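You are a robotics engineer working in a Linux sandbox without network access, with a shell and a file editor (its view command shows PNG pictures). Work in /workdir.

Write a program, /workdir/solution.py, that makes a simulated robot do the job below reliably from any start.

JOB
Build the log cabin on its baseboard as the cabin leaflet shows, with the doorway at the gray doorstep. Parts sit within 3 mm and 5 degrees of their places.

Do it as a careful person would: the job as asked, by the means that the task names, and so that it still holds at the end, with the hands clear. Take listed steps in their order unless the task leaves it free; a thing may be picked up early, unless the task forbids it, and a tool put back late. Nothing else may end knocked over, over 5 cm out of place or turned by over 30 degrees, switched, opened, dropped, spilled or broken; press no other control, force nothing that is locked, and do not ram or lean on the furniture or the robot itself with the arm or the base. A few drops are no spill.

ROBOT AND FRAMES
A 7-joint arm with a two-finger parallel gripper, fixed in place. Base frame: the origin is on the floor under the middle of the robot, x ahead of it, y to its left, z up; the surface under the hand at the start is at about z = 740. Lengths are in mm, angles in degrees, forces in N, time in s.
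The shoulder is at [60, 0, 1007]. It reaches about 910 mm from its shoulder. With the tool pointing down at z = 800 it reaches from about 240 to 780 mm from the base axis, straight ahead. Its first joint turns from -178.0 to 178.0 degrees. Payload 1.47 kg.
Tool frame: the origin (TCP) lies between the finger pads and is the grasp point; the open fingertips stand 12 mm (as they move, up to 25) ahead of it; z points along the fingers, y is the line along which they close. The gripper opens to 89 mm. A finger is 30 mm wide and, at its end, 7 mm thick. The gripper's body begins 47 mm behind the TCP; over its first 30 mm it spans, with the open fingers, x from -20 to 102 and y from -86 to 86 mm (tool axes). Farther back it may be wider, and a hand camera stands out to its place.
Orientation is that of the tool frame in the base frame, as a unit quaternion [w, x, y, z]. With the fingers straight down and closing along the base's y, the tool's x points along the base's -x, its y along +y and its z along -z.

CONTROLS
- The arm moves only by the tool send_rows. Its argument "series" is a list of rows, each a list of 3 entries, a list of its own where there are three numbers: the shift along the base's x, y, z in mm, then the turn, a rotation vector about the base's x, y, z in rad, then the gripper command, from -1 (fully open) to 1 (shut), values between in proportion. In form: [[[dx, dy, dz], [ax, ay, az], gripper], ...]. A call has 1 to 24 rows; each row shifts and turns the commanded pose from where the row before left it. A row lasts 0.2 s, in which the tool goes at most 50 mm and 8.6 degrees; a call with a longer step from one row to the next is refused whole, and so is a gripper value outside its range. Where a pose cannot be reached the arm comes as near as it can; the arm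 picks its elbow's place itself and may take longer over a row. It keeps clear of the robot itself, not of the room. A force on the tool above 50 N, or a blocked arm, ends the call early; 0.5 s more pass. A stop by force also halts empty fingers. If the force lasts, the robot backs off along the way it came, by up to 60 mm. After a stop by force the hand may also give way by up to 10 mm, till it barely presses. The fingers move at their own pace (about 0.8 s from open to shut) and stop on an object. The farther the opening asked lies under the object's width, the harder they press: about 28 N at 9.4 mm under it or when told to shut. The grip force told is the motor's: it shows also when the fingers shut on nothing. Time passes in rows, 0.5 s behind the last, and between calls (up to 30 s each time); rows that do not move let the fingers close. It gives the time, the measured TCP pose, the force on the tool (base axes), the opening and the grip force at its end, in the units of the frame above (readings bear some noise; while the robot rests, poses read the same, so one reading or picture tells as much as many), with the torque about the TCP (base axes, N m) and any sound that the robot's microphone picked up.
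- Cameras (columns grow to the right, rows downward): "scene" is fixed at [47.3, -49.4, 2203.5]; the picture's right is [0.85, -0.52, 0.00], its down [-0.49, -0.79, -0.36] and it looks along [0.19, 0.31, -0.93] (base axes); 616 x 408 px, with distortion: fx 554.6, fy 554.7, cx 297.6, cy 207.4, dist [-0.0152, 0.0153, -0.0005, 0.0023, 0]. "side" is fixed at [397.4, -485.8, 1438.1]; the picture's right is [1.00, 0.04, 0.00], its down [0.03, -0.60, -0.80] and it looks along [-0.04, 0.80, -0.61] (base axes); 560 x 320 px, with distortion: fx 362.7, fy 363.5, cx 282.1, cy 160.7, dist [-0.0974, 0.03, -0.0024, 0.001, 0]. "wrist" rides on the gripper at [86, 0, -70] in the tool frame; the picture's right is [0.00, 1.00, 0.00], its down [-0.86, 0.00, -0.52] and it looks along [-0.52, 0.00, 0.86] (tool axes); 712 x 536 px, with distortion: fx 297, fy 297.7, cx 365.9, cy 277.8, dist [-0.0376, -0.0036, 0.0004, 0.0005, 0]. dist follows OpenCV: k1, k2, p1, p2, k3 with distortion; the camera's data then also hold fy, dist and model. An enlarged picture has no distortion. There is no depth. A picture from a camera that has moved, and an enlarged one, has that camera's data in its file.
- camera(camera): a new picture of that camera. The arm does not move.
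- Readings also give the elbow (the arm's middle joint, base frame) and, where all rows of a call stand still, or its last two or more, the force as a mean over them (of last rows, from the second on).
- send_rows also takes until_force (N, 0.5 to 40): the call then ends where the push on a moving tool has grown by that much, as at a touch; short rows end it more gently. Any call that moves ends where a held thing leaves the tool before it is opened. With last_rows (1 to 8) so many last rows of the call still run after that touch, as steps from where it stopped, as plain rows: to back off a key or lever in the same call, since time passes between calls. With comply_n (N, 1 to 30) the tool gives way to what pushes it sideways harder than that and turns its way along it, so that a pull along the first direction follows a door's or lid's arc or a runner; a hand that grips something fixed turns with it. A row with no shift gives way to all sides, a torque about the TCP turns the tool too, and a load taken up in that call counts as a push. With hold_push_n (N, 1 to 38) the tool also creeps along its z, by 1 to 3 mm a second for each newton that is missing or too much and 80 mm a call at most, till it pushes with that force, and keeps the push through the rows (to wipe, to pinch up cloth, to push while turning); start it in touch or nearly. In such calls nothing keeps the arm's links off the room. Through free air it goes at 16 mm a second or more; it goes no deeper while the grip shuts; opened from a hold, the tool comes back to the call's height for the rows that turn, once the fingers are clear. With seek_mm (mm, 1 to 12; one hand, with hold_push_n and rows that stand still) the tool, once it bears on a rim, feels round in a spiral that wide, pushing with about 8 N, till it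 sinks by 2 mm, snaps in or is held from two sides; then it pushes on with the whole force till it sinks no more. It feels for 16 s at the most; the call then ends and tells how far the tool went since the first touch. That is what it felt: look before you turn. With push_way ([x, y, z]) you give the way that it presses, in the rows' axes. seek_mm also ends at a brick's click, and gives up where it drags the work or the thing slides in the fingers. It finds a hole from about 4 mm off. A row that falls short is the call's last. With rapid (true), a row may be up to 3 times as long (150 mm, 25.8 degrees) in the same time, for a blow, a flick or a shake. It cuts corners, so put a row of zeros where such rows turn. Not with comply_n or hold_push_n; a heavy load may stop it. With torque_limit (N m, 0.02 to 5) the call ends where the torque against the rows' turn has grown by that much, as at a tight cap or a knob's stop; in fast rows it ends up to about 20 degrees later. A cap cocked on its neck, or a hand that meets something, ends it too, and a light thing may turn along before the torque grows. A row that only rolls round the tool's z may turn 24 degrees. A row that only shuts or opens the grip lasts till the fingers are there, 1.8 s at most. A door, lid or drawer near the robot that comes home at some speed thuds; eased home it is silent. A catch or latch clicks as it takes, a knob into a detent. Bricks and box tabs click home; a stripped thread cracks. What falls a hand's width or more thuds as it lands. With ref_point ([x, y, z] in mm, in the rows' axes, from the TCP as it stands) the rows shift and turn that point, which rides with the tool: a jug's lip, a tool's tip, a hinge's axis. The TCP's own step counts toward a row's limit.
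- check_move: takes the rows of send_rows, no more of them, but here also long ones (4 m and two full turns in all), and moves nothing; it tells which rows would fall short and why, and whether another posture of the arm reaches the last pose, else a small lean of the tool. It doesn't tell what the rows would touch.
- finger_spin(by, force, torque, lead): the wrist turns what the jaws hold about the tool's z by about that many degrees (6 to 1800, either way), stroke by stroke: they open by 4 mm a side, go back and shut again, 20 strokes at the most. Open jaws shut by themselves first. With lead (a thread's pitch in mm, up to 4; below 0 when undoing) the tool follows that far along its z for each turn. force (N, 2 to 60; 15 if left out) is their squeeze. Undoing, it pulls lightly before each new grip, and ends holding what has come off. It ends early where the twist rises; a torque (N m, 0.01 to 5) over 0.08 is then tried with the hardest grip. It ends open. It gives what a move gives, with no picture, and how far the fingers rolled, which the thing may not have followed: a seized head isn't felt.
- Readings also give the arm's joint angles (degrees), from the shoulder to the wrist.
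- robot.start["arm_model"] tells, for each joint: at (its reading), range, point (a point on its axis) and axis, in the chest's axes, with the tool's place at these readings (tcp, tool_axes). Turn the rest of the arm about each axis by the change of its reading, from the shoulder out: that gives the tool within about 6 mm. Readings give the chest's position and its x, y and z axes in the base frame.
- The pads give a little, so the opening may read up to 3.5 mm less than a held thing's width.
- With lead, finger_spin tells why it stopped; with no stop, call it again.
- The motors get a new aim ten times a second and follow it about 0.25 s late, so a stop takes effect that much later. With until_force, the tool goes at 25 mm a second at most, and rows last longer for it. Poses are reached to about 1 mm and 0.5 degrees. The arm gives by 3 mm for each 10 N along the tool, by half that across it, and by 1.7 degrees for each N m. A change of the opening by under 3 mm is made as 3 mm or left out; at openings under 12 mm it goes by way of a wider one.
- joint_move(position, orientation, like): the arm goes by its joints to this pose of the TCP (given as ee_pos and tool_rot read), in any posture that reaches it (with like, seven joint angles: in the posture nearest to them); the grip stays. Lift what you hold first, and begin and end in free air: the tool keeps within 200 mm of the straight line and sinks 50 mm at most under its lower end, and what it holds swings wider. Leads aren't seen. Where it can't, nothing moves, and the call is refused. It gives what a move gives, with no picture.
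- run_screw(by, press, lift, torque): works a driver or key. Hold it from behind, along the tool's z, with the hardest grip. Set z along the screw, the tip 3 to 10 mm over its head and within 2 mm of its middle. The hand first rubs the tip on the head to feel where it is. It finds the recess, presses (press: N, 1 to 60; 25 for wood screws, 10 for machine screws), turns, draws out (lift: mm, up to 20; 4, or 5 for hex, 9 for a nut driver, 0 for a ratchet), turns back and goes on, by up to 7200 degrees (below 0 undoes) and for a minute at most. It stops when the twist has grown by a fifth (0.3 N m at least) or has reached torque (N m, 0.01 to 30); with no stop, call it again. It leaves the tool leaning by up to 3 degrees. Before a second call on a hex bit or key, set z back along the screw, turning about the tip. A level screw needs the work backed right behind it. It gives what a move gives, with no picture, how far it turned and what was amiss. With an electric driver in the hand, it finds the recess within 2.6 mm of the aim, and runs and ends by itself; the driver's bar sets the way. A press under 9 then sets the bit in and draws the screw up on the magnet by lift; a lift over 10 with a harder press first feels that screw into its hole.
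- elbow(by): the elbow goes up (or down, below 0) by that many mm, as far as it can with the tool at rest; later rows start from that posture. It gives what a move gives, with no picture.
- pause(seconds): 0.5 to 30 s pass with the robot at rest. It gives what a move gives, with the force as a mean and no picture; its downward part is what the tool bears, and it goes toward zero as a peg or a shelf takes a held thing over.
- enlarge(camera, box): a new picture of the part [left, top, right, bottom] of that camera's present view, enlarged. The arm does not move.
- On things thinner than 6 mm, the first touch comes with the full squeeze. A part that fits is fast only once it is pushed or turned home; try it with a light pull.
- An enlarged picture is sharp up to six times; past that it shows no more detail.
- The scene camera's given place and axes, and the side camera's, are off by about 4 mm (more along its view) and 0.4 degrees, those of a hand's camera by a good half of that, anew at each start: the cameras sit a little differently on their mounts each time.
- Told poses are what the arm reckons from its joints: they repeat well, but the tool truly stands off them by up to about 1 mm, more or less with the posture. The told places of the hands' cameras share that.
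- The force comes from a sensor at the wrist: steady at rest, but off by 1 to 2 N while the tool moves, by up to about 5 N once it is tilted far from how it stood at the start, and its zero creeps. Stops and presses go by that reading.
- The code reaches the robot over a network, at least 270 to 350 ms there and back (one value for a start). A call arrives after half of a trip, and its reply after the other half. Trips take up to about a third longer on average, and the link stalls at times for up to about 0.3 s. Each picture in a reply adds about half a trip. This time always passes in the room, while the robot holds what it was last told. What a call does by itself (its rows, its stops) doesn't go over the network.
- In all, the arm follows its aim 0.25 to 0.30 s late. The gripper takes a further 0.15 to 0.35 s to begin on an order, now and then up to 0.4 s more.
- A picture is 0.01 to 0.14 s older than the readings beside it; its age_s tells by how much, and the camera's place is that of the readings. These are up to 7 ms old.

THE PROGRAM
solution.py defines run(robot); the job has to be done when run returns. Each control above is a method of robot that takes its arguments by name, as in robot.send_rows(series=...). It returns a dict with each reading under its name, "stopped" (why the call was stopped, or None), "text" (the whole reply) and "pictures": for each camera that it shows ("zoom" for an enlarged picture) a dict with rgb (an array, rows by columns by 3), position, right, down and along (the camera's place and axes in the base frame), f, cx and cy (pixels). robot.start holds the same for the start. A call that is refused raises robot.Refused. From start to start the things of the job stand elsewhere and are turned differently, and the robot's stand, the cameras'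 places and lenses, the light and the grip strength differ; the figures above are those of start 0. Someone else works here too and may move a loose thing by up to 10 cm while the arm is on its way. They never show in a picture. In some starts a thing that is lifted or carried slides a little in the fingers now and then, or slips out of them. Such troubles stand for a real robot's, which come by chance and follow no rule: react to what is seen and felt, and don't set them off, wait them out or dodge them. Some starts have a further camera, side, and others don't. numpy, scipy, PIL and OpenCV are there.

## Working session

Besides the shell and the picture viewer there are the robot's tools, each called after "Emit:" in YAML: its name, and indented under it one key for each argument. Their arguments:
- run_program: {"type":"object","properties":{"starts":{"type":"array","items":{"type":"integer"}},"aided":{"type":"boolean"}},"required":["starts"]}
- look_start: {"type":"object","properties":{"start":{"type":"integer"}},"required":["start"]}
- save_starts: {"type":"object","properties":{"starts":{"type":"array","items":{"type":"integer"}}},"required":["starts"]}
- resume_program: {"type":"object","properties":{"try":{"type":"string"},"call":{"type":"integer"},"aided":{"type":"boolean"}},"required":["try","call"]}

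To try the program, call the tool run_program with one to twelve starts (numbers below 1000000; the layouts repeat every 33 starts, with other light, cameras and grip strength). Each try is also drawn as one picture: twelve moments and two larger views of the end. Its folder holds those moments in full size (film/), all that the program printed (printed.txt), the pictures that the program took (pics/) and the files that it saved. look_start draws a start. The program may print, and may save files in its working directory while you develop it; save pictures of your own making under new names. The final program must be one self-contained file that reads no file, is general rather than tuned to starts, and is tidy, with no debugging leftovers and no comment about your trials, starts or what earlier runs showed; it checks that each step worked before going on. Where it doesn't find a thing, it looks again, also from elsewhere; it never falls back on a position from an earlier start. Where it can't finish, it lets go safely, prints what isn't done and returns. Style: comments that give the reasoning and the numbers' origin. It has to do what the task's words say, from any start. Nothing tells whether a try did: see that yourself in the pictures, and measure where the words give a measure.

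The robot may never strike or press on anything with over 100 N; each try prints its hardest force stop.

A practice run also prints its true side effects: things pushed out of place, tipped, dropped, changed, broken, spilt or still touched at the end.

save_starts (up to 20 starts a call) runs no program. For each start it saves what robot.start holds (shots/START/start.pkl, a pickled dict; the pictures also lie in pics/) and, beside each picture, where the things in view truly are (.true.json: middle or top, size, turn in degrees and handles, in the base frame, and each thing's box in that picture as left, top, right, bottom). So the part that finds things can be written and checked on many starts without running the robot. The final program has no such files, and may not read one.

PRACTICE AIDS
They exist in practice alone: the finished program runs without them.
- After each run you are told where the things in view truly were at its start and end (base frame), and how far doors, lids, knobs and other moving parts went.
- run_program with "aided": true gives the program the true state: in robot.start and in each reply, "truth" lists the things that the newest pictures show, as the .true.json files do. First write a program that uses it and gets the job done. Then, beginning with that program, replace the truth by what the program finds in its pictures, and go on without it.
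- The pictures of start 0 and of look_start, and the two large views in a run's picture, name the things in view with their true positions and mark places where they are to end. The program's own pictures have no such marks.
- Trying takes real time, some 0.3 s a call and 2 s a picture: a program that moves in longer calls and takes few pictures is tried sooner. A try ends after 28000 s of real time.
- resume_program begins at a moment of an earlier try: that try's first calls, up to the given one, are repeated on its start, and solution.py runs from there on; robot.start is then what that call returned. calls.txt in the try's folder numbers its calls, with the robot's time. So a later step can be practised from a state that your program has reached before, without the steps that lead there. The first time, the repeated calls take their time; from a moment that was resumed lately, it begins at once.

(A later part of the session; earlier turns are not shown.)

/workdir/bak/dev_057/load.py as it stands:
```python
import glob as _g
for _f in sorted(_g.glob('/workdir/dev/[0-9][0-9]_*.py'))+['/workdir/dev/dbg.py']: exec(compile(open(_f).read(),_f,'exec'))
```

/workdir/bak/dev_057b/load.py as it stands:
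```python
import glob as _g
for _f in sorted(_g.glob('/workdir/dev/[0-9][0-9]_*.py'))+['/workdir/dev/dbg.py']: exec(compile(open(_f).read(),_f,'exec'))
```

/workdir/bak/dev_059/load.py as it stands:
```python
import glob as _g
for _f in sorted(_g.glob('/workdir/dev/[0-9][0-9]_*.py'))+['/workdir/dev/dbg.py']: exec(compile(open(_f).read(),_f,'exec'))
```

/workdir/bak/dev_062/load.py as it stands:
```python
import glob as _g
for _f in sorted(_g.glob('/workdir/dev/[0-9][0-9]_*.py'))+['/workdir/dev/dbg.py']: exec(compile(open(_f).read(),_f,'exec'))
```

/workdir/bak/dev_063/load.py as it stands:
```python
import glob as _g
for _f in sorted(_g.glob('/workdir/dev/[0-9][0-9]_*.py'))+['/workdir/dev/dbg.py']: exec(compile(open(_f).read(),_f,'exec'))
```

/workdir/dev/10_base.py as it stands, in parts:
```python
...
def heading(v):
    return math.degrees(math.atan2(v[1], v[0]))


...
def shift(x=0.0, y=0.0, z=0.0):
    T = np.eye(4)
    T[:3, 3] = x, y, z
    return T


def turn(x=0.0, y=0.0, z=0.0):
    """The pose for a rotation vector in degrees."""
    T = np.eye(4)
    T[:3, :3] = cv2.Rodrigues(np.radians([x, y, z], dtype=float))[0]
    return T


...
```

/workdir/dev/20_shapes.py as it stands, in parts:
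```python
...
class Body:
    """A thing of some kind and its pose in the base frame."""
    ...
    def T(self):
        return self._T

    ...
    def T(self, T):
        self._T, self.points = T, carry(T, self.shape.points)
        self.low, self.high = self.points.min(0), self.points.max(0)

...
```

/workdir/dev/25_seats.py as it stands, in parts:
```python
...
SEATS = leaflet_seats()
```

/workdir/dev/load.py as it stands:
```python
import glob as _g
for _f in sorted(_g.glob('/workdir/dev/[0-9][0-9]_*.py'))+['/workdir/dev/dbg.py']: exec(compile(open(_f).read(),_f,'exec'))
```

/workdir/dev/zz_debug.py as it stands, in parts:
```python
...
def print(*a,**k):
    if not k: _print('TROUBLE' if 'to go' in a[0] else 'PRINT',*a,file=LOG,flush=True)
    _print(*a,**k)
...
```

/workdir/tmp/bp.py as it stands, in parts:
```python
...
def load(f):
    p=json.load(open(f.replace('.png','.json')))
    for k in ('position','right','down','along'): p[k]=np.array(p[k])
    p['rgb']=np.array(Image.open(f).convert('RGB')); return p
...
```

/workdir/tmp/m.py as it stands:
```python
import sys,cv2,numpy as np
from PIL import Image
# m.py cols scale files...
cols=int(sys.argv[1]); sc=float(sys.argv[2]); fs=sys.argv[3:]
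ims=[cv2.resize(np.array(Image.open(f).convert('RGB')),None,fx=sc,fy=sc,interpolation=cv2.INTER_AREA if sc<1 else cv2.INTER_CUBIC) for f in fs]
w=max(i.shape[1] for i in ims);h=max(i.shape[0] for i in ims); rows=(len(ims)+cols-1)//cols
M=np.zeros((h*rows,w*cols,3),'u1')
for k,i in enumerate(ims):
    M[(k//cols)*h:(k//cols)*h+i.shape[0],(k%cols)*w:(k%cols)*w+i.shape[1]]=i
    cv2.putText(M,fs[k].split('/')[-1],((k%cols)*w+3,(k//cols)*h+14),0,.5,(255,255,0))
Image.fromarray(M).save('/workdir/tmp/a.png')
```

Emit:
run_program:
  starts: [172,173,174,175,176,177,178,179,180,181,182,183]

```text
start 172: the program ran to its end; ended at 1344 s after 779 calls; force stops 0; side effects: none; picture: runs/063_start172/film.png
truly, at the start (base frame, mm): cabin baseboard middle [399.0, -50.0, 755.0], turned -101.0 degrees; end wall log middle [269.0, 334.0, 759.0], turned -88.0 degrees; end wall log middle [274.0, 188.0, 759.0], turned -88.0 degrees; doorway log middle [425.0, 156.0, 759.0], turned 2.0 degrees; doorway log middle [525.0, 159.0, 759.0], turned 2.0 degrees; long wall log middle [405.0, 306.0, 759.0], turned -88.0 degrees; end wall log middle [314.0, 400.0, 759.0], turned -86.0 degrees; end wall log middle [313.0, 197.0, 759.0], turned -84.0 degrees; doorway log middle [235.0, -482.0, 755.0], turned 132.0 degrees; doorway log middle [381.0, -471.0, 759.0], turned 35.0 degrees; long wall log middle [450.0, 307.0, 759.0], turned -88.0 degrees; end wall log middle [359.0, 337.0, 759.0], turned -88.0 degrees; end wall log middle [364.0, 191.0, 759.0], turned -88.0 degrees; long wall log middle [495.0, 308.0, 759.0], turned -88.0 degrees; long wall log middle [548.0, 398.0, 759.0], turned 76.0 degrees; cabin gable middle [492.0, -302.0, 775.0], turned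 -85.0 degrees
truly, at the end (base frame, mm): cabin baseboard middle [399.0, -50.0, 755.0], turned -100.0 degrees; end wall log middle [392.0, -126.0, 790.0], turned 170.0 degrees; end wall log middle [421.0, 23.0, 771.0], turned 169.0 degrees; doorway log middle [380.0, 12.0, 780.0], turned -100.0 degrees; doorway log middle [359.0, -102.0, 780.0], turned 80.0 degrees; long wall log middle [444.0, -59.0, 780.0], turned -100.0 degrees; end wall log middle [393.0, -127.0, 809.0], turned 169.0 degrees; end wall log middle [393.0, -127.0, 771.0], turned 169.0 degrees; doorway log middle [358.0, -101.0, 800.0], turned 79.0 degrees; long wall log middle [444.0, -58.0, 800.0], turned -100.0 degrees; end wall log middle [420.0, 23.0, 809.0], turned 169.0 degrees; end wall log middle [420.0, 23.0, 790.0], turned 170.0 degrees; long wall log middle [444.0, -59.0, 819.0], turned -100.0 degrees; long wall log middle [369.0, -45.0, 819.0], turned 80.0 degrees; cabin gable middle [420.0, 23.0, 845.0], turned -10.0 degrees; cabin gable middle [393.0, -127.0, 845.0], turned -11.0 degrees
The cabin is built; each part was seen in its seat.

start 173: the program ran to its end; ended at 1482 s after 854 calls; force stops 0; side effects: none; picture: runs/063_start173/film.png
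truly, at the start (base frame, mm): cabin baseboard middle [318.0, 417.0, 755.0], turned -45.0 degrees; end wall log middle [-83.0, 587.0, 759.0], turned -47.0 degrees; end wall log middle [56.0, 463.0, 759.0], turned -45.0 degrees; doorway log middle [188.0, 544.0, 759.0], turned 45.0 degrees; doorway log middle [258.0, 615.0, 759.0], turned 45.0 degrees; long wall log middle [71.0, 639.0, 759.0], turned -45.0 degrees; end wall log middle [-16.0, 598.0, 759.0], turned -45.0 degrees; end wall log middle [88.0, 495.0, 759.0], turned -45.0 degrees; doorway log middle [524.0, 40.0, 759.0], turned 49.0 degrees; doorway log middle [591.0, 115.0, 759.0], turned 49.0 degrees; long wall log middle [103.0, 671.0, 759.0], turned -45.0 degrees; end wall log middle [16.0, 630.0, 759.0], turned -45.0 degrees; end wall log middle [119.0, 527.0, 759.0], turned -45.0 degrees; long wall log middle [134.0, 703.0, 759.0], turned -45.0 degrees; long wall log middle [166.0, 735.0, 759.0], turned -45.0 degrees; cabin gable middle [534.0, 292.0, 775.0], turned -41.0 degrees
truly, at the end (base frame, mm): cabin baseboard middle [318.0, 417.0, 755.0], turned -45.0 degrees; end wall log middle [270.0, 476.0, 809.0], turned -135.0 degrees; end wall log middle [271.0, 477.0, 771.0], turned -135.0 degrees; doorway log middle [257.0, 436.0, 800.0], turned -45.0 degrees; doorway log middle [337.0, 355.0, 800.0], turned 134.0 degrees; long wall log middle [350.0, 450.0, 780.0], turned -45.0 degrees; end wall log middle [377.0, 370.0, 790.0], turned -135.0 degrees; end wall log middle [378.0, 369.0, 771.0], turned -135.0 degrees; doorway log middle [257.0, 436.0, 780.0], turned -45.0 degrees; doorway log middle [338.0, 356.0, 780.0], turned 134.0 degrees; long wall log middle [350.0, 450.0, 800.0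], turned -45.0 degrees; end wall log middle [377.0, 369.0, 809.0], turned -135.0 degrees; end wall log middle [270.0, 476.0, 790.0], turned -134.0 degrees; long wall log middle [351.0, 449.0, 819.0], turned -45.0 degrees; long wall log middle [297.0, 396.0, 819.0], turned -45.0 degrees; cabin gable middle [270.0, 477.0, 845.0], turned 45.0 degrees
With 17 parts to go: the doorway log has slid in the fingers.
With 3 parts to go: stopped in row 4: the held thing left the tool; the commanded pose is now the measured one.
The cabin is built; each part was seen in its seat.

start 174: the program ran to its end; ended at 1308 s after 767 calls; force stops 0; side effects: none; picture: runs/063_start174/film.png
truly, at the start (base frame, mm): cabin baseboard middle [506.0, 106.0, 755.0], turned -94.0 degrees; end wall log middle [293.0, 548.0, 759.0], turned -131.0 degrees; end wall log middle [315.0, 352.0, 759.0], turned -90.0 degrees; doorway log middle [507.0, 296.0, 759.0], turned 91.0 degrees; doorway log middle [561.0, 261.0, 747.0], turned 167.0 degrees; long wall log middle [450.0, 465.0, 759.0], turned -90.0 degrees; end wall log middle [360.0, 498.0, 759.0], turned -90.0 degrees; end wall log middle [360.0, 352.0, 759.0], turned -90.0 degrees; doorway log middle [301.0, -335.0, 759.0], turned 60.0 degrees; doorway log middle [390.0, -338.0, 759.0], turned -161.0 degrees; long wall log middle [495.0, 465.0, 759.0], turned -90.0 degrees; end wall log middle [405.0, 498.0, 759.0], turned -90.0 degrees; end wall log middle [405.0, 352.0, 759.0], turned -90.0 degrees; long wall log middle [540.0, 465.0, 759.0], turned -90.0 degrees; long wall log middle [585.0, 465.0, 759.0], turned -90.0 degrees; cabin gable middle [530.0, -140.0, 775.0], turned -87.0 degrees
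truly, at the end (base frame, mm): cabin baseboard middle [506.0, 106.0, 755.0], turned -94.0 degrees; end wall log middle [518.0, 182.0, 809.0], turned 176.0 degrees; end wall log middle [518.0, 182.0, 771.0], turned 177.0 degrees; doorway log middle [480.0, 165.0, 800.0], turned -94.0 degrees; doorway log middle [472.0, 51.0, 800.0], turned 86.0 degrees; long wall log middle [551.0, 103.0, 780.0], turned -93.0 degrees; end wall log middle [509.0, 30.0, 790.0], turned 177.0 degrees; end wall log middle [509.0, 30.0, 771.0], turned 177.0 degrees; doorway log middle [479.0, 166.0, 780.0], turned -93.0 degrees; doorway log middle [472.0, 51.0, 780.0], turned 86.0 degrees; long wall log middle [552.0, 104.0, 800.0], turned -94.0 degrees; end wall log middle [509.0, 30.0, 809.0], turned 177.0 degrees; end wall log middle [518.0, 182.0, 790.0], turned 177.0 degrees; long wall log middle [551.0, 104.0, 819.0], turned -93.0 degrees; long wall log middle [475.0, 108.0, 819.0], turned -94.0 degrees; cabin gable middle [519.0, 182.0, 845.0], turned -4.0 degrees
The cabin is built; each part was seen in its seat.

start 175: the program ran to its end; ended at 1503 s after 863 calls; force stops 0; side effects: none; picture: runs/063_start175/film.png
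truly, at the start (base frame, mm): cabin baseboard middle [500.0, 122.0, 755.0], turned -85.0 degrees; end wall log middle [314.0, 550.0, 759.0], turned -94.0 degrees; end wall log middle [316.0, 346.0, 759.0], turned -91.0 degrees; doorway log middle [466.0, 307.0, 759.0], turned -1.0 degrees; doorway log middle [566.0, 305.0, 759.0], turned -1.0 degrees; long wall log middle [453.0, 457.0, 759.0], turned -91.0 degrees; end wall log middle [365.0, 532.0, 759.0], turned 75.0 degrees; end wall log middle [361.0, 345.0, 759.0], turned -91.0 degrees; doorway log middle [374.0, -322.0, 759.0], turned 9.0 degrees; doorway log middle [569.0, -310.0, 759.0], turned 93.0 degrees; long wall log middle [498.0, 456.0, 759.0], turned -91.0 degrees; end wall log middle [408.0, 490.0, 759.0], turned -91.0 degrees; end wall log middle [406.0, 345.0, 759.0], turned -91.0 degrees; long wall log middle [543.0, 456.0, 759.0], turned -91.0 degrees; long wall log middle [588.0, 455.0, 759.0], turned -91.0 degrees; cabin gable middle [532.0, -137.0, 775.0], turned -85.0 degrees
truly, at the end (base frame, mm): cabin baseboard middle [500.0, 122.0, 755.0], turned -85.0 degrees; end wall log middle [502.0, 198.0, 809.0], turned -175.0 degrees; end wall log middle [502.0, 198.0, 771.0], turned -175.0 degrees; doorway log middle [475.0, 62.0, 780.0], turned 95.0 degrees; doorway log middle [465.0, 176.0, 800.0], turned -85.0 degrees; long wall log middle [545.0, 126.0, 780.0], turned -85.0 degrees; end wall log middle [514.0, 46.0, 809.0], turned 5.0 degrees; end wall log middle [515.0, 46.0, 771.0], turned -175.0 degrees; doorway log middle [465.0, 177.0, 780.0], turned -85.0 degrees; doorway log middle [474.0, 62.0, 800.0], turned 95.0 degrees; long wall log middle [545.0, 126.0, 800.0],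 turned -85.0 degrees; end wall log middle [514.0, 47.0, 790.0], turned -175.0 degrees; end wall log middle [502.0, 198.0, 790.0], turned -175.0 degrees; long wall log middle [545.0, 125.0, 819.0], turned -85.0 degrees; long wall log middle [470.0, 119.0, 819.0], turned -85.0 degrees; cabin gable middle [500.0, 197.0, 845.0], turned 5.0 degrees
With 14 parts to go: the end log has slid in the fingers.
With 14 parts to go: the end log isn't where it was seen.
The cabin is built; each part was seen in its seat.

start 176: the program ran to its end; ended at 1542 s after 881 calls; force stops 0; side effects: none; picture: runs/063_start176/film.png
truly, at the start (base frame, mm): cabin baseboard middle [444.0, 115.0, 755.0], turned -87.0 degrees; end wall log middle [253.0, 485.0, 759.0], turned 83.0 degrees; end wall log middle [265.0, 352.0, 759.0], turned -90.0 degrees; doorway log middle [467.0, 263.0, 750.0], turned -2.0 degrees; doorway log middle [515.0, 315.0, 759.0], turned 0.0 degrees; long wall log middle [400.0, 465.0, 759.0], turned -90.0 degrees; end wall log middle [310.0, 498.0, 759.0], turned -90.0 degrees; end wall log middle [310.0, 352.0, 759.0], turned -90.0 degrees; doorway log middle [220.0, -342.0, 747.0], turned 118.0 degrees; doorway log middle [364.0, -334.0, 750.0], turned 2.0 degrees; long wall log middle [445.0, 465.0, 759.0], turned -90.0 degrees; end wall log middle [355.0, 498.0, 759.0], turned -90.0 degrees; end wall log middle [355.0, 352.0, 759.0], turned -90.0 degrees; long wall log middle [490.0, 465.0, 759.0], turned -90.0 degrees; long wall log middle [553.0, 535.0, 759.0], turned -69.0 degrees; cabin gable middle [491.0, -129.0, 775.0], turned -90.0 degrees
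truly, at the end (base frame, mm): cabin baseboard middle [444.0, 115.0, 755.0], turned -87.0 degrees; end wall log middle [455.0, 39.0, 790.0], turned 3.0 degrees; end wall log middle [449.0, 191.0, 771.0], turned -177.0 degrees; doorway log middle [416.0, 56.0, 780.0], turned 92.0 degrees; doorway log middle [411.0, 170.0, 800.0], turned -87.0 degrees; long wall log middle [489.0, 117.0, 780.0], turned -88.0 degrees; end wall log middle [448.0, 191.0, 809.0], turned -177.0 degrees; end wall log middle [455.0, 40.0, 771.0], turned -178.0 degrees; doorway log middle [417.0, 56.0, 800.0], turned 92.0 degrees; doorway log middle [411.0, 170.0, 780.0], turned -87.0 degrees; long wall log middle [489.0, 117.0, 800.0], turned -87.0 degrees; end wall log middle [455.0, 39.0, 809.0], turned -177.0 degrees; end wall log middle [448.0, 191.0, 790.0], turned -177.0 degrees; long wall log middle [489.0, 117.0, 819.0], turned -87.0 degrees; long wall log middle [413.0, 113.0, 819.0], turned -87.0 degrees; cabin gable middle [448.0, 191.0, 845.0], turned 3.0 degrees
With 20 parts to go: stopped in row 4: the held thing left the tool; the commanded pose is now the measured one.
With 2 parts to go: stopped in row 4: the held thing left the tool; the commanded pose is now the measured one.
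The cabin is built; each part was seen in its seat.

start 177: the program ran to its end; ended at 1367 s after 766 calls; force stops 0; side effects: none; picture: runs/063_start177/film.png
truly, at the start (base frame, mm): cabin baseboard middle [319.0, 373.0, 755.0], turned -43.0 degrees; end wall log middle [-76.0, 558.0, 759.0], turned 135.0 degrees; end wall log middle [80.0, 436.0, 759.0], turned -45.0 degrees; doorway log middle [212.0, 516.0, 759.0], turned 45.0 degrees; doorway log middle [313.0, 585.0, 759.0], turned 172.0 degrees; long wall log middle [95.0, 612.0, 759.0], turned -45.0 degrees; end wall log middle [8.0, 571.0, 759.0], turned -45.0 degrees; end wall log middle [112.0, 468.0, 759.0], turned -45.0 degrees; doorway log middle [601.0, 46.0, 759.0], turned 125.0 degrees; doorway log middle [637.0, 112.0, 759.0], turned -158.0 degrees; long wall log middle [127.0, 643.0, 759.0], turned -45.0 degrees; end wall log middle [12.0, 630.0, 759.0], turned 127.0 degrees; end wall log middle [144.0, 500.0, 759.0], turned -45.0 degrees; long wall log middle [159.0, 675.0, 759.0], turned -45.0 degrees; long wall log middle [191.0, 707.0, 759.0], turned -45.0 degrees; cabin gable middle [677.0, 271.0, 766.0], turned 135.0 degrees
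truly, at the end (base frame, mm): cabin baseboard middle [319.0, 373.0, 755.0], turned -43.0 degrees; end wall log middle [269.0, 432.0, 809.0], turned 47.0 degrees; end wall log middle [270.0, 432.0, 771.0], turned -134.0 degrees; doorway log middle [257.0, 391.0, 780.0], turned -43.0 degrees; doorway log middle [340.0, 312.0, 800.0], turned 137.0 degrees; long wall log middle [350.0, 407.0, 780.0], turned -44.0 degrees; end wall log middle [379.0, 327.0, 790.0], turned -133.0 degrees; end wall log middle [379.0, 327.0, 771.0], turned -133.0 degrees; doorway log middle [340.0, 312.0, 780.0], turned 136.0 degrees; doorway log middle [256.0, 391.0, 800.0], turned -44.0 degrees; long wall log middle [350.0, 407.0, 800.0], turned -44.0 degrees; end wall log middle [379.0, 327.0, 809.0], turned 46.0 degrees; end wall log middle [269.0, 432.0, 790.0], turned -134.0 degrees; long wall log middle [350.0, 407.0, 819.0], turned -44.0 degrees; long wall log middle [298.0, 352.0, 819.0], turned -44.0 degrees; cabin gable middle [379.0, 327.0, 845.0], turned -134.0 degrees
The cabin is built; each part was seen in its seat.

start 178: the program ran to its end; ended at 1434 s after 821 calls; force stops 0; side effects: none; picture: runs/063_start178/film.png
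truly, at the start (base frame, mm): cabin baseboard middle [337.0, 376.0, 755.0], turned -41.0 degrees; end wall log middle [-48.0, 498.0, 747.0], turned -48.0 degrees; end wall log middle [80.0, 436.0, 759.0], turned -45.0 degrees; doorway log middle [212.0, 516.0, 759.0], turned 45.0 degrees; doorway log middle [283.0, 587.0, 759.0], turned 45.0 degrees; long wall log middle [95.0, 612.0, 759.0], turned -45.0 degrees; end wall log middle [8.0, 571.0, 759.0], turned -45.0 degrees; end wall log middle [101.0, 484.0, 759.0], turned 144.0 degrees; doorway log middle [568.0, -67.0, 747.0], turned 6.0 degrees; doorway log middle [633.0, 74.0, 759.0], turned 45.0 degrees; long wall log middle [127.0, 643.0, 759.0], turned -45.0 degrees; end wall log middle [40.0, 603.0, 759.0], turned -45.0 degrees; end wall log middle [144.0, 500.0, 759.0], turned -45.0 degrees; long wall log middle [159.0, 675.0, 759.0], turned -45.0 degrees; long wall log middle [191.0, 707.0, 759.0], turned -45.0 degrees; cabin gable middle [610.0, 268.0, 775.0], turned 146.0 degrees
truly, at the end (base frame, mm): cabin baseboard middle [337.0, 376.0, 755.0], turned -41.0 degrees; end wall log middle [399.0, 333.0, 809.0], turned -131.0 degrees; end wall log middle [284.0, 432.0, 771.0], turned -131.0 degrees; doorway log middle [274.0, 391.0, 780.0], turned -41.0 degrees; doorway log middle [274.0, 391.0, 800.0], turned -41.0 degrees; long wall log middle [367.0, 411.0, 780.0], turned -41.0 degrees; end wall log middle [400.0, 333.0, 790.0], turned -131.0 degrees; end wall log middle [399.0, 333.0, 771.0], turned 49.0 degrees; doorway log middle [361.0, 316.0, 800.0], turned 139.0 degrees; doorway log middle [360.0, 316.0, 780.0], turned 139.0 degrees; long wall log middle [366.0, 411.0, 800.0], turned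 -41.0 degrees; end wall log middle [285.0, 433.0, 809.0], turned -131.0 degrees; end wall log middle [285.0, 432.0, 790.0], turned -130.0 degrees; long wall log middle [367.0, 411.0, 819.0], turned -41.0 degrees; long wall log middle [317.0, 354.0, 819.0], turned -41.0 degrees; cabin gable middle [285.0, 432.0, 845.0], turned -131.0 degrees
With 20 parts to go: the end log isn't where it was seen.
The cabin is built; each part was seen in its seat.

start 179: the program ran to its end; ended at 1557 s after 904 calls; force stops 0; side effects: none; picture: runs/063_start179/film.png
truly, at the start (base frame, mm): cabin baseboard middle [419.0, 456.0, 755.0], turned -41.0 degrees; end wall log middle [49.0, 606.0, 759.0], turned -45.0 degrees; end wall log middle [153.0, 503.0, 759.0], turned -45.0 degrees; doorway log middle [290.0, 593.0, 759.0], turned -102.0 degrees; doorway log middle [355.0, 654.0, 759.0], turned 45.0 degrees; long wall log middle [168.0, 679.0, 759.0], turned -45.0 degrees; end wall log middle [81.0, 638.0, 759.0], turned -45.0 degrees; end wall log middle [185.0, 535.0, 759.0], turned -45.0 degrees; doorway log middle [667.0, 89.0, 759.0], turned -176.0 degrees; doorway log middle [732.0, 210.0, 759.0], turned -115.0 degrees; long wall log middle [200.0, 710.0, 759.0], turned -45.0 degrees; end wall log middle [113.0, 670.0, 759.0], turned -45.0 degrees; end wall log middle [206.0, 583.0, 759.0], turned 136.0 degrees; long wall log middle [231.0, 742.0, 759.0], turned -45.0 degrees; long wall log middle [263.0, 774.0, 759.0], turned -45.0 degrees; cabin gable middle [630.0, 325.0, 775.0], turned -43.0 degrees
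truly, at the end (base frame, mm): cabin baseboard middle [419.0, 456.0, 755.0], turned -41.0 degrees; end wall log middle [482.0, 411.0, 790.0], turned -132.0 degrees; end wall log middle [368.0, 512.0, 771.0], turned -131.0 degrees; doorway log middle [442.0, 395.0, 780.0], turned 139.0 degrees; doorway log middle [443.0, 396.0, 800.0], turned 138.0 degrees; long wall log middle [449.0, 490.0, 780.0], turned -41.0 degrees; end wall log middle [368.0, 511.0, 809.0], turned -131.0 degrees; end wall log middle [482.0, 412.0, 771.0], turned -131.0 degrees; doorway log middle [357.0, 471.0, 780.0], turned -40.0 degrees; doorway log middle [356.0, 470.0, 800.0], turned -40.0 degrees; long wall log middle [449.0, 490.0, 800.0], turned -41.0 degrees; end wall log middle [481.0, 411.0, 809.0], turned -132.0 degrees; end wall log middle [367.0, 512.0, 790.0], turned 49.0 degrees; long wall log middle [449.0, 490.0, 819.0], turned -42.0 degrees; long wall log middle [399.0, 433.0, 819.0], turned 138.0 degrees; cabin gable middle [368.0, 512.0, 845.0], turned 49.0 degrees
With 11 parts to go: stopped in row 7: the held thing left the tool; the commanded pose is now the measured one.
With 4 parts to go: stopped in row 9: the held thing left the tool; the commanded pose is now the measured one.
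The cabin is built; each part was seen in its seat.

start 180: the program ran to its end; ended at 1480 s after 804 calls; force stops 0; side effects: none; picture: runs/063_start180/film.png
truly, at the start (base frame, mm): cabin baseboard middle [349.0, 463.0, 755.0], turned -49.0 degrees; end wall log middle [-62.0, 659.0, 759.0], turned 143.0 degrees; end wall log middle [82.0, 506.0, 759.0], turned -46.0 degrees; doorway log middle [215.0, 585.0, 759.0], turned 44.0 degrees; doorway log middle [286.0, 655.0, 759.0], turned 44.0 degrees; long wall log middle [99.0, 682.0, 759.0], turned -46.0 degrees; end wall log middle [12.0, 642.0, 759.0], turned -46.0 degrees; end wall log middle [114.0, 538.0, 759.0], turned -46.0 degrees; doorway log middle [599.0, 48.0, 750.0], turned 46.0 degrees; doorway log middle [705.0, 156.0, 755.0], turned -166.0 degrees; long wall log middle [131.0, 713.0, 759.0], turned -46.0 degrees; end wall log middle [44.0, 674.0, 759.0], turned -46.0 degrees; end wall log middle [146.0, 569.0, 759.0], turned -46.0 degrees; long wall log middle [163.0, 745.0, 759.0], turned -46.0 degrees; long wall log middle [196.0, 776.0, 759.0], turned -46.0 degrees; cabin gable middle [586.0, 331.0, 775.0], turned -47.0 degrees
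truly, at the end (base frame, mm): cabin baseboard middle [349.0, 463.0, 755.0], turned -49.0 degrees; end wall log middle [305.0, 526.0, 809.0], turned 41.0 degrees; end wall log middle [305.0, 526.0, 771.0], turned -138.0 degrees; doorway log middle [364.0, 400.0, 780.0], turned 131.0 degrees; doorway log middle [364.0, 401.0, 800.0], turned 132.0 degrees; long wall log middle [383.0, 494.0, 780.0], turned -49.0 degrees; end wall log middle [405.0, 411.0, 790.0], turned -139.0 degrees; end wall log middle [404.0, 412.0, 771.0], turned -139.0 degrees; doorway log middle [288.0, 486.0, 780.0], turned -49.0 degrees; doorway log middle [288.0, 487.0, 800.0], turned -49.0 degrees; long wall log middle [384.0, 494.0, 800.0], turned -48.0 degrees; end wall log middle [405.0, 412.0, 809.0], turned -139.0 degrees; end wall log middle [305.0, 526.0, 790.0], turned -139.0 degrees; long wall log middle [383.0, 494.0, 819.0], turned -48.0 degrees; long wall log middle [326.0, 444.0, 819.0], turned -49.0 degrees; cabin gable middle [305.0, 526.0, 845.0], turned 41.0 degrees
With 12 parts to go: the doorway log has slid in the fingers.
The cabin is built; each part was seen in its seat.

start 181: the program ran to its end; ended at 1303 s after 742 calls; force stops 0; side effects: none; picture: runs/063_start181/film.png
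truly, at the start (base frame, mm): cabin baseboard middle [354.0, 453.0, 755.0], turned -45.0 degrees; end wall log middle [-20.0, 593.0, 759.0], turned -72.0 degrees; end wall log middle [80.0, 507.0, 759.0], turned -45.0 degrees; doorway log middle [214.0, 563.0, 759.0], turned 125.0 degrees; doorway log middle [283.0, 658.0, 759.0], turned 45.0 degrees; long wall log middle [95.0, 682.0, 759.0], turned -45.0 degrees; end wall log middle [8.0, 642.0, 759.0], turned -45.0 degrees; end wall log middle [112.0, 539.0, 759.0], turned -45.0 degrees; doorway log middle [642.0, 98.0, 750.0], turned 52.0 degrees; doorway log middle [665.0, 193.0, 759.0], turned 105.0 degrees; long wall log middle [127.0, 714.0, 759.0], turned -45.0 degrees; end wall log middle [40.0, 674.0, 759.0], turned -45.0 degrees; end wall log middle [144.0, 571.0, 759.0], turned -45.0 degrees; long wall log middle [159.0, 746.0, 759.0], turned -45.0 degrees; long wall log middle [192.0, 806.0, 759.0], turned 113.0 degrees; cabin gable middle [414.0, 122.0, 766.0], turned -48.0 degrees
truly, at the end (base frame, mm): cabin baseboard middle [354.0, 453.0, 755.0], turned -45.0 degrees; end wall log middle [413.0, 405.0, 790.0], turned -135.0 degrees; end wall log middle [305.0, 512.0, 771.0], turned -135.0 degrees; doorway log middle [292.0, 472.0, 780.0], turned -45.0 degrees; doorway log middle [372.0, 391.0, 800.0], turned 136.0 degrees; long wall log middle [386.0, 485.0, 780.0], turned -45.0 degrees; end wall log middle [305.0, 512.0, 809.0], turned -135.0 degrees; end wall log middle [412.0, 405.0, 771.0], turned -135.0 degrees; doorway log middle [373.0, 391.0, 780.0], turned 135.0 degrees; doorway log middle [292.0, 471.0, 800.0], turned -45.0 degrees; long wall log middle [386.0, 485.0, 800.0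], turned -45.0 degrees; end wall log middle [413.0, 405.0, 809.0], turned -135.0 degrees; end wall log middle [306.0, 512.0, 790.0], turned -134.0 degrees; long wall log middle [386.0, 485.0, 819.0], turned -45.0 degrees; long wall log middle [333.0, 432.0, 819.0], turned 135.0 degrees; cabin gable middle [306.0, 512.0, 845.0], turned 45.0 degrees
The cabin is built; each part was seen in its seat.

start 182: the program ran to its end; ended at 1309 s after 774 calls; force stops 0; side effects: none; picture: runs/063_start182/film.png
truly, at the start (base frame, mm): cabin baseboard middle [424.0, 373.0, 755.0], turned -54.0 degrees; end wall log middle [3.0, 512.0, 747.0], turned -44.0 degrees; end wall log middle [134.0, 431.0, 759.0], turned -81.0 degrees; doorway log middle [283.0, 516.0, 759.0], turned 45.0 degrees; doorway log middle [354.0, 587.0, 759.0], turned 45.0 degrees; long wall log middle [166.0, 612.0, 759.0], turned -45.0 degrees; end wall log middle [4.0, 618.0, 757.0], turned 150.0 degrees; end wall log middle [182.0, 468.0, 759.0], turned -45.0 degrees; doorway log middle [625.0, -46.0, 759.0], turned 170.0 degrees; doorway log middle [777.0, 101.0, 759.0], turned 43.0 degrees; long wall log middle [198.0, 643.0, 759.0], turned -45.0 degrees; end wall log middle [111.0, 603.0, 759.0], turned -45.0 degrees; end wall log middle [214.0, 500.0, 759.0], turned -45.0 degrees; long wall log middle [230.0, 675.0, 759.0], turned -45.0 degrees; long wall log middle [262.0, 707.0, 759.0], turned -45.0 degrees; cabin gable middle [670.0, 236.0, 775.0], turned -50.0 degrees
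truly, at the end (base frame, mm): cabin baseboard middle [424.0, 373.0, 755.0], turned -54.0 degrees; end wall log middle [475.0, 316.0, 809.0], turned -144.0 degrees; end wall log middle [386.0, 439.0, 771.0], turned -144.0 degrees; doorway log middle [367.0, 402.0, 780.0], turned -54.0 degrees; doorway log middle [366.0, 402.0, 800.0], turned -54.0 degrees; long wall log middle [461.0, 399.0, 780.0], turned -54.0 degrees; end wall log middle [386.0, 439.0, 809.0], turned 36.0 degrees; end wall log middle [475.0, 316.0, 771.0], turned -144.0 degrees; doorway log middle [434.0, 308.0, 780.0], turned 125.0 degrees; doorway log middle [434.0, 309.0, 800.0], turned 126.0 degrees; long wall log middle [461.0, 400.0, 800.0], turned -54.0 degrees; end wall log middle [475.0, 316.0, 790.0], turned -144.0 degrees; end wall log middle [386.0, 439.0, 790.0], turned -144.0 degrees; long wall log middle [462.0, 399.0, 819.0], turned -54.0 degrees; long wall log middle [400.0, 355.0, 819.0], turned -54.0 degrees; cabin gable middle [386.0, 438.0, 845.0], turned 36.0 degrees
The cabin is built; each part was seen in its seat.

start 183: the program ran to its end; ended at 1585 s after 910 calls; force stops 0; side effects: none; picture: runs/063_start183/film.png
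truly, at the start (base frame, mm): cabin baseboard middle [496.0, 123.0, 755.0], turned -90.0 degrees; end wall log middle [319.0, 582.0, 757.0], turned -105.0 degrees; end wall log middle [324.0, 352.0, 759.0], turned -90.0 degrees; doorway log middle [473.0, 294.0, 759.0], turned 141.0 degrees; doorway log middle [574.0, 314.0, 759.0], turned 0.0 degrees; long wall log middle [459.0, 465.0, 759.0], turned -90.0 degrees; end wall log middle [369.0, 498.0, 759.0], turned -90.0 degrees; end wall log middle [369.0, 352.0, 759.0], turned -90.0 degrees; doorway log middle [294.0, -297.0, 759.0], turned -2.0 degrees; doorway log middle [398.0, -297.0, 759.0], turned -88.0 degrees; long wall log middle [504.0, 465.0, 759.0], turned -90.0 degrees; end wall log middle [439.0, 588.0, 750.0], turned 174.0 degrees; end wall log middle [414.0, 352.0, 759.0], turned -90.0 degrees; long wall log middle [549.0, 465.0, 759.0], turned -90.0 degrees; long wall log middle [594.0, 464.0, 759.0], turned -90.0 degrees; cabin gable middle [545.0, -128.0, 775.0], turned -90.0 degrees
truly, at the end (base frame, mm): cabin baseboard middle [496.0, 123.0, 755.0], turned -90.0 degrees; end wall log middle [504.0, 200.0, 809.0], turned -180.0 degrees; end wall log middle [504.0, 199.0, 771.0], turned -180.0 degrees; doorway log middle [466.0, 181.0, 800.0], turned -89.0 degrees; doorway log middle [467.0, 66.0, 800.0], turned 91.0 degrees; long wall log middle [542.0, 124.0, 780.0], turned -90.0 degrees; end wall log middle [504.0, 48.0, 790.0], turned -180.0 degrees; end wall log middle [504.0, 48.0, 771.0], turned -180.0 degrees; doorway log middle [466.0, 181.0, 780.0], turned -89.0 degrees; doorway log middle [466.0, 66.0, 780.0], turned 90.0 degrees; long wall log middle [542.0, 124.0, 800.0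], turned -90.0 degrees; end wall log middle [504.0, 48.0, 809.0], turned -180.0 degrees; end wall log middle [504.0, 200.0, 790.0], turned -180.0 degrees; long wall log middle [542.0, 124.0, 819.0], turned -90.0 degrees; long wall log middle [466.0, 124.0, 819.0], turned -90.0 degrees; cabin gable middle [504.0, 200.0, 845.0], turned 0.0 degrees
With 16 parts to go: stopped in row 10: the held thing left the tool; the commanded pose is now the measured one.
With 1 parts to go: the roof slat slipped out.
The cabin is built; each part was seen in its seat.
```

```bash
cd /workdir; md5sum solution.py bak/final_063.py; ls runs/063_start172 runs/063_start172/film | head -40; ls runs/063_start172/pics | tail -4; F=$(for d in runs/063_start*; do ls $d/pics/*_zoom.png | sort -t/ -k4 -n | tail -1; done); echo "$F"; python3 tmp/m.py 4 0.6 $F
```

```text
16ceff59a9c7e03b36665d97c7644ea8  solution.py
16ceff59a9c7e03b36665d97c7644ea8  bak/final_063.py
runs/063_start172:
calls.txt
film
film.png
pics
printed.txt
solution.py

runs/063_start172/film:
00_0s.png
01_29s.png
02_88s.png
03_137s.png
04_219s.png
05_307s.png
06_474s.png
07_653s.png
08_807s.png
09_945s.png
10_1167s.png
11_1344s.png
835_zoom.json
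835_zoom.png
838_zoom.json
838_zoom.png
runs/063_start172/pics/838_zoom.png
runs/063_start173/pics/916_zoom.png
runs/063_start174/pics/828_zoom.png
runs/063_start175/pics/926_zoom.png
runs/063_start176/pics/944_zoom.png
runs/063_start177/pics/825_zoom.png
runs/063_start178/pics/882_zoom.png
runs/063_start179/pics/966_zoom.png
runs/063_start180/pics/866_zoom.png
runs/063_start181/pics/802_zoom.png
runs/063_start182/pics/833_zoom.png
runs/063_start183/pics/972_zoom.png
```

View /workdir/tmp/a.png

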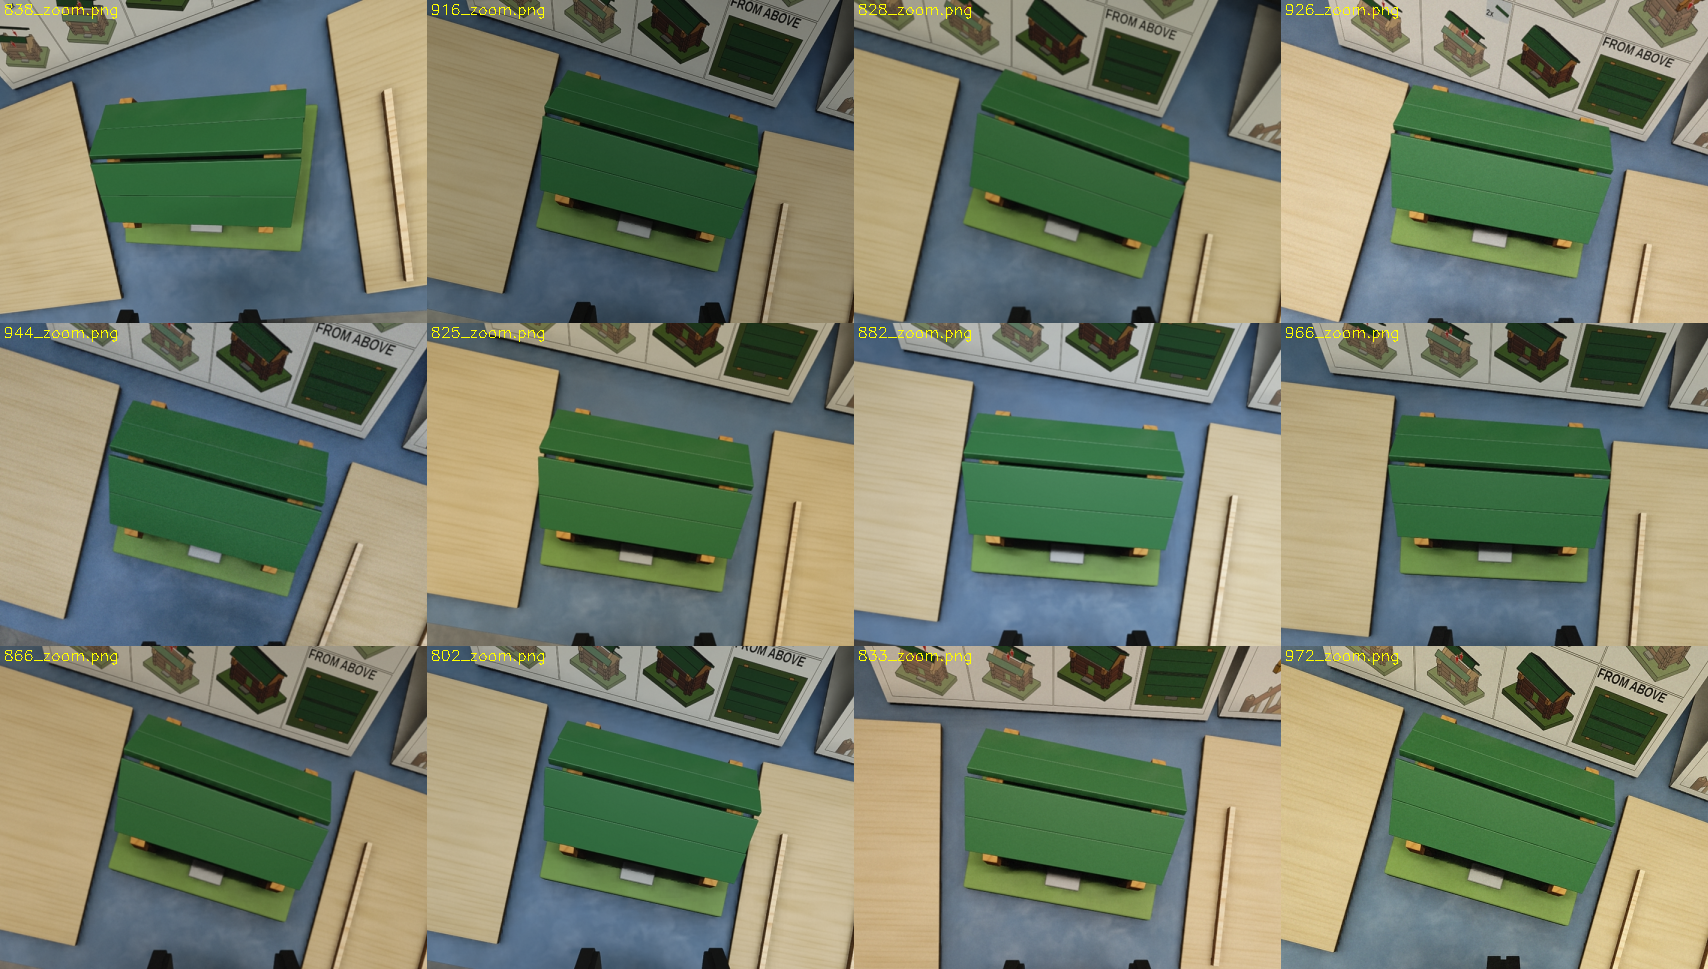

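```bash
cd /workdir; cat > tmp/chk63.py <<'E'
exec(open('/workdir/dev/load.py').read())
D={
172:"399,-50,-100|e392,-126,790,170 e421,23,771,169 d380,12,780,-100 d359,-102,780,80 l444,-59,780,-100 e393,-127,809,169 e393,-127,771,169 d358,-101,800,79 l444,-58,800,-100 e420,23,809,169 e420,23,790,170 l444,-59,819,-100 l369,-45,819,80 g420,23,845,-10 g393,-127,845,-11",
173:"318,417,-45|e270,476,809,-135 e271,477,771,-135 d257,436,800,-45 d337,355,800,134 l350,450,780,-45 e377,370,790,-135 e378,369,771,-135 d257,436,780,-45 d338,356,780,134 l350,450,800,-45 e377,369,809,-135 e270,476,790,-134 l351,449,819,-45 l297,396,819,-45 g270,477,845,45",
174:"506,106,-94|e518,182,809,176 e518,182,771,177 d480,165,800,-94 d472,51,800,86 l551,103,780,-93 e509,30,790,177 e509,30,771,177 d479,166,780,-93 d472,51,780,86 l552,104,800,-94 e509,30,809,177 e518,182,790,177 l551,104,819,-93 l475,108,819,-94 g519,182,845,-4",
175:"500,122,-85|e502,198,809,-175 e502,198,771,-175 d475,62,780,95 d465,176,800,-85 l545,126,780,-85 e514,46,809,5 e515,46,771,-175 d465,177,780,-85 d474,62,800,95 l545,126,800,-85 e514,47,790,-175 e502,198,790,-175 l545,125,819,-85 l470,119,819,-85 g500,197,845,5",
176:"444,115,-87|e455,39,790,3 e449,191,771,-177 d416,56,780,92 d411,170,800,-87 l489,117,780,-88 e448,191,809,-177 e455,40,771,-178 d417,56,800,92 d411,170,780,-87 l489,117,800,-87 e455,39,809,-177 e448,191,790,-177 l489,117,819,-87 l413,113,819,-87 g448,191,845,3",
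177:"319,373,-43|e269,432,809,47 e270,432,771,-134 d257,391,780,-43 d340,312,800,137 l350,407,780,-44 e379,327,790,-133 e379,327,771,-133 d340,312,780,136 d256,391,800,-44 l350,407,800,-44 e379,327,809,46 e269,432,790,-134 l350,407,819,-44 l298,352,819,-44 g379,327,845,-134",
178:"337,376,-41|e399,333,809,-131 e284,432,771,-131 d274,391,780,-41 d274,391,800,-41 l367,411,780,-41 e400,333,790,-131 e399,333,771,49 d361,316,800,139 d360,316,780,139 l366,411,800,-41 e285,433,809,-131 e285,432,790,-130 l367,411,819,-41 l317,354,819,-41 g285,432,845,-131",
179:"419,456,-41|e482,411,790,-132 e368,512,771,-131 d442,395,780,139 d443,396,800,138 l449,490,780,-41 e368,511,809,-131 e482,412,771,-131 d357,471,780,-40 d356,470,800,-40 l449,490,800,-41 e481,411,809,-132 e367,512,790,49 l449,490,819,-42 l399,433,819,138 g368,512,845,49",
180:"349,463,-49|e305,526,809,41 e305,526,771,-138 d364,400,780,131 d364,401,800,132 l383,494,780,-49 e405,411,790,-139 e404,412,771,-139 d288,486,780,-49 d288,487,800,-49 l384,494,800,-48 e405,412,809,-139 e305,526,790,-139 l383,494,819,-48 l326,444,819,-49 g305,526,845,41",
181:"354,453,-45|e413,405,790,-135 e305,512,771,-135 d292,472,780,-45 d372,391,800,136 l386,485,780,-45 e305,512,809,-135 e412,405,771,-135 d373,391,780,135 d292,471,800,-45 l386,485,800,-45 e413,405,809,-135 e306,512,790,-134 l386,485,819,-45 l333,432,819,135 g306,512,845,45",
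182:"424,373,-54|e475,316,809,-144 e386,439,771,-144 d367,402,780,-54 d366,402,800,-54 l461,399,780,-54 e386,439,809,36 e475,316,771,-144 d434,308,780,125 d434,309,800,126 l461,400,800,-54 e475,316,790,-144 e386,439,790,-144 l462,399,819,-54 l400,355,819,-54 g386,438,845,36",
183:"496,123,-90|e504,200,809,-180 e504,199,771,-180 d466,181,800,-89 d467,66,800,91 l542,124,780,-90 e504,48,790,-180 e504,48,771,-180 d466,181,780,-89 d466,66,780,90 l542,124,800,-90 e504,48,809,-180 e504,200,790,-180 l542,124,819,-90 l466,124,819,-90 g504,200,845,0",
}
K=dict(e='end',d='door',l='long',g='gable')
for s,t in D.items():
    b,r=t.split('|'); x,y,a=map(float,b.split(','))
    B=shift(x,y,761)@turn(z=a)@shift(y=8.1)
    out=[];used=set()
    for it in r.split():
        k=K[it[0]]; *p,yaw=map(float,it[1:].split(','))
        seat=min((q for q in SEATS if q.kind==k),key=lambda q:math.dist(Body(k,B@q.T).middle,p))
        used.add(seat); body=Body(k,B@seat.T)
        out.append((math.dist(body.middle,p),abs((yaw-heading(body.T[:3,0])+90)%180-90),seat.name))
    print(s,len(used),'of',len(out),'seats; worst %.1f mm (%s), %.0f deg'%(max(out)[0],max(out)[2],max(o[1] for o in out)),'| unlisted:',[q.name for q in SEATS if q not in used and q.kind!='slat'])
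E
python3 tmp/chk63.py; python3 -c "
from PIL import Image; print(Image.open('/workdir/runs/063_start172/film.png').size)"
```

```text
172 15 of 15 seats; worst 1.8 mm (right end log of course 3), 1 deg | unlisted: ['left doorway log of course 4']
173 15 of 15 seats; worst 1.2 mm (left end log of course 1), 1 deg | unlisted: ['right gable of course 7']
174 15 of 15 seats; worst 1.7 mm (left end log of course 5), 1 deg | unlisted: ['right gable of course 7']
175 15 of 15 seats; worst 2.0 mm (left gable of course 7), 0 deg | unlisted: ['right gable of course 7']
176 15 of 15 seats; worst 1.4 mm (right end log of course 5), 1 deg | unlisted: ['right gable of course 7']
177 15 of 15 seats; worst 1.7 mm (left end log of course 1), 1 deg | unlisted: ['left gable of course 7']
178 15 of 15 seats; worst 1.3 mm (left end log of course 5), 1 deg | unlisted: ['right gable of course 7']
179 15 of 15 seats; worst 1.6 mm (left end log of course 5), 1 deg | unlisted: ['right gable of course 7']
180 15 of 15 seats; worst 1.4 mm (right end log of course 1), 1 deg | unlisted: ['right gable of course 7']
181 15 of 15 seats; worst 1.5 mm (right doorway log of course 4), 1 deg | unlisted: ['right gable of course 7']
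182 15 of 15 seats; worst 1.4 mm (back long log of course 6), 1 deg | unlisted: ['right gable of course 7']
183 15 of 15 seats; worst 1.3 mm (right end log of course 5), 1 deg | unlisted: ['right gable of course 7']
(1280, 1000)
```

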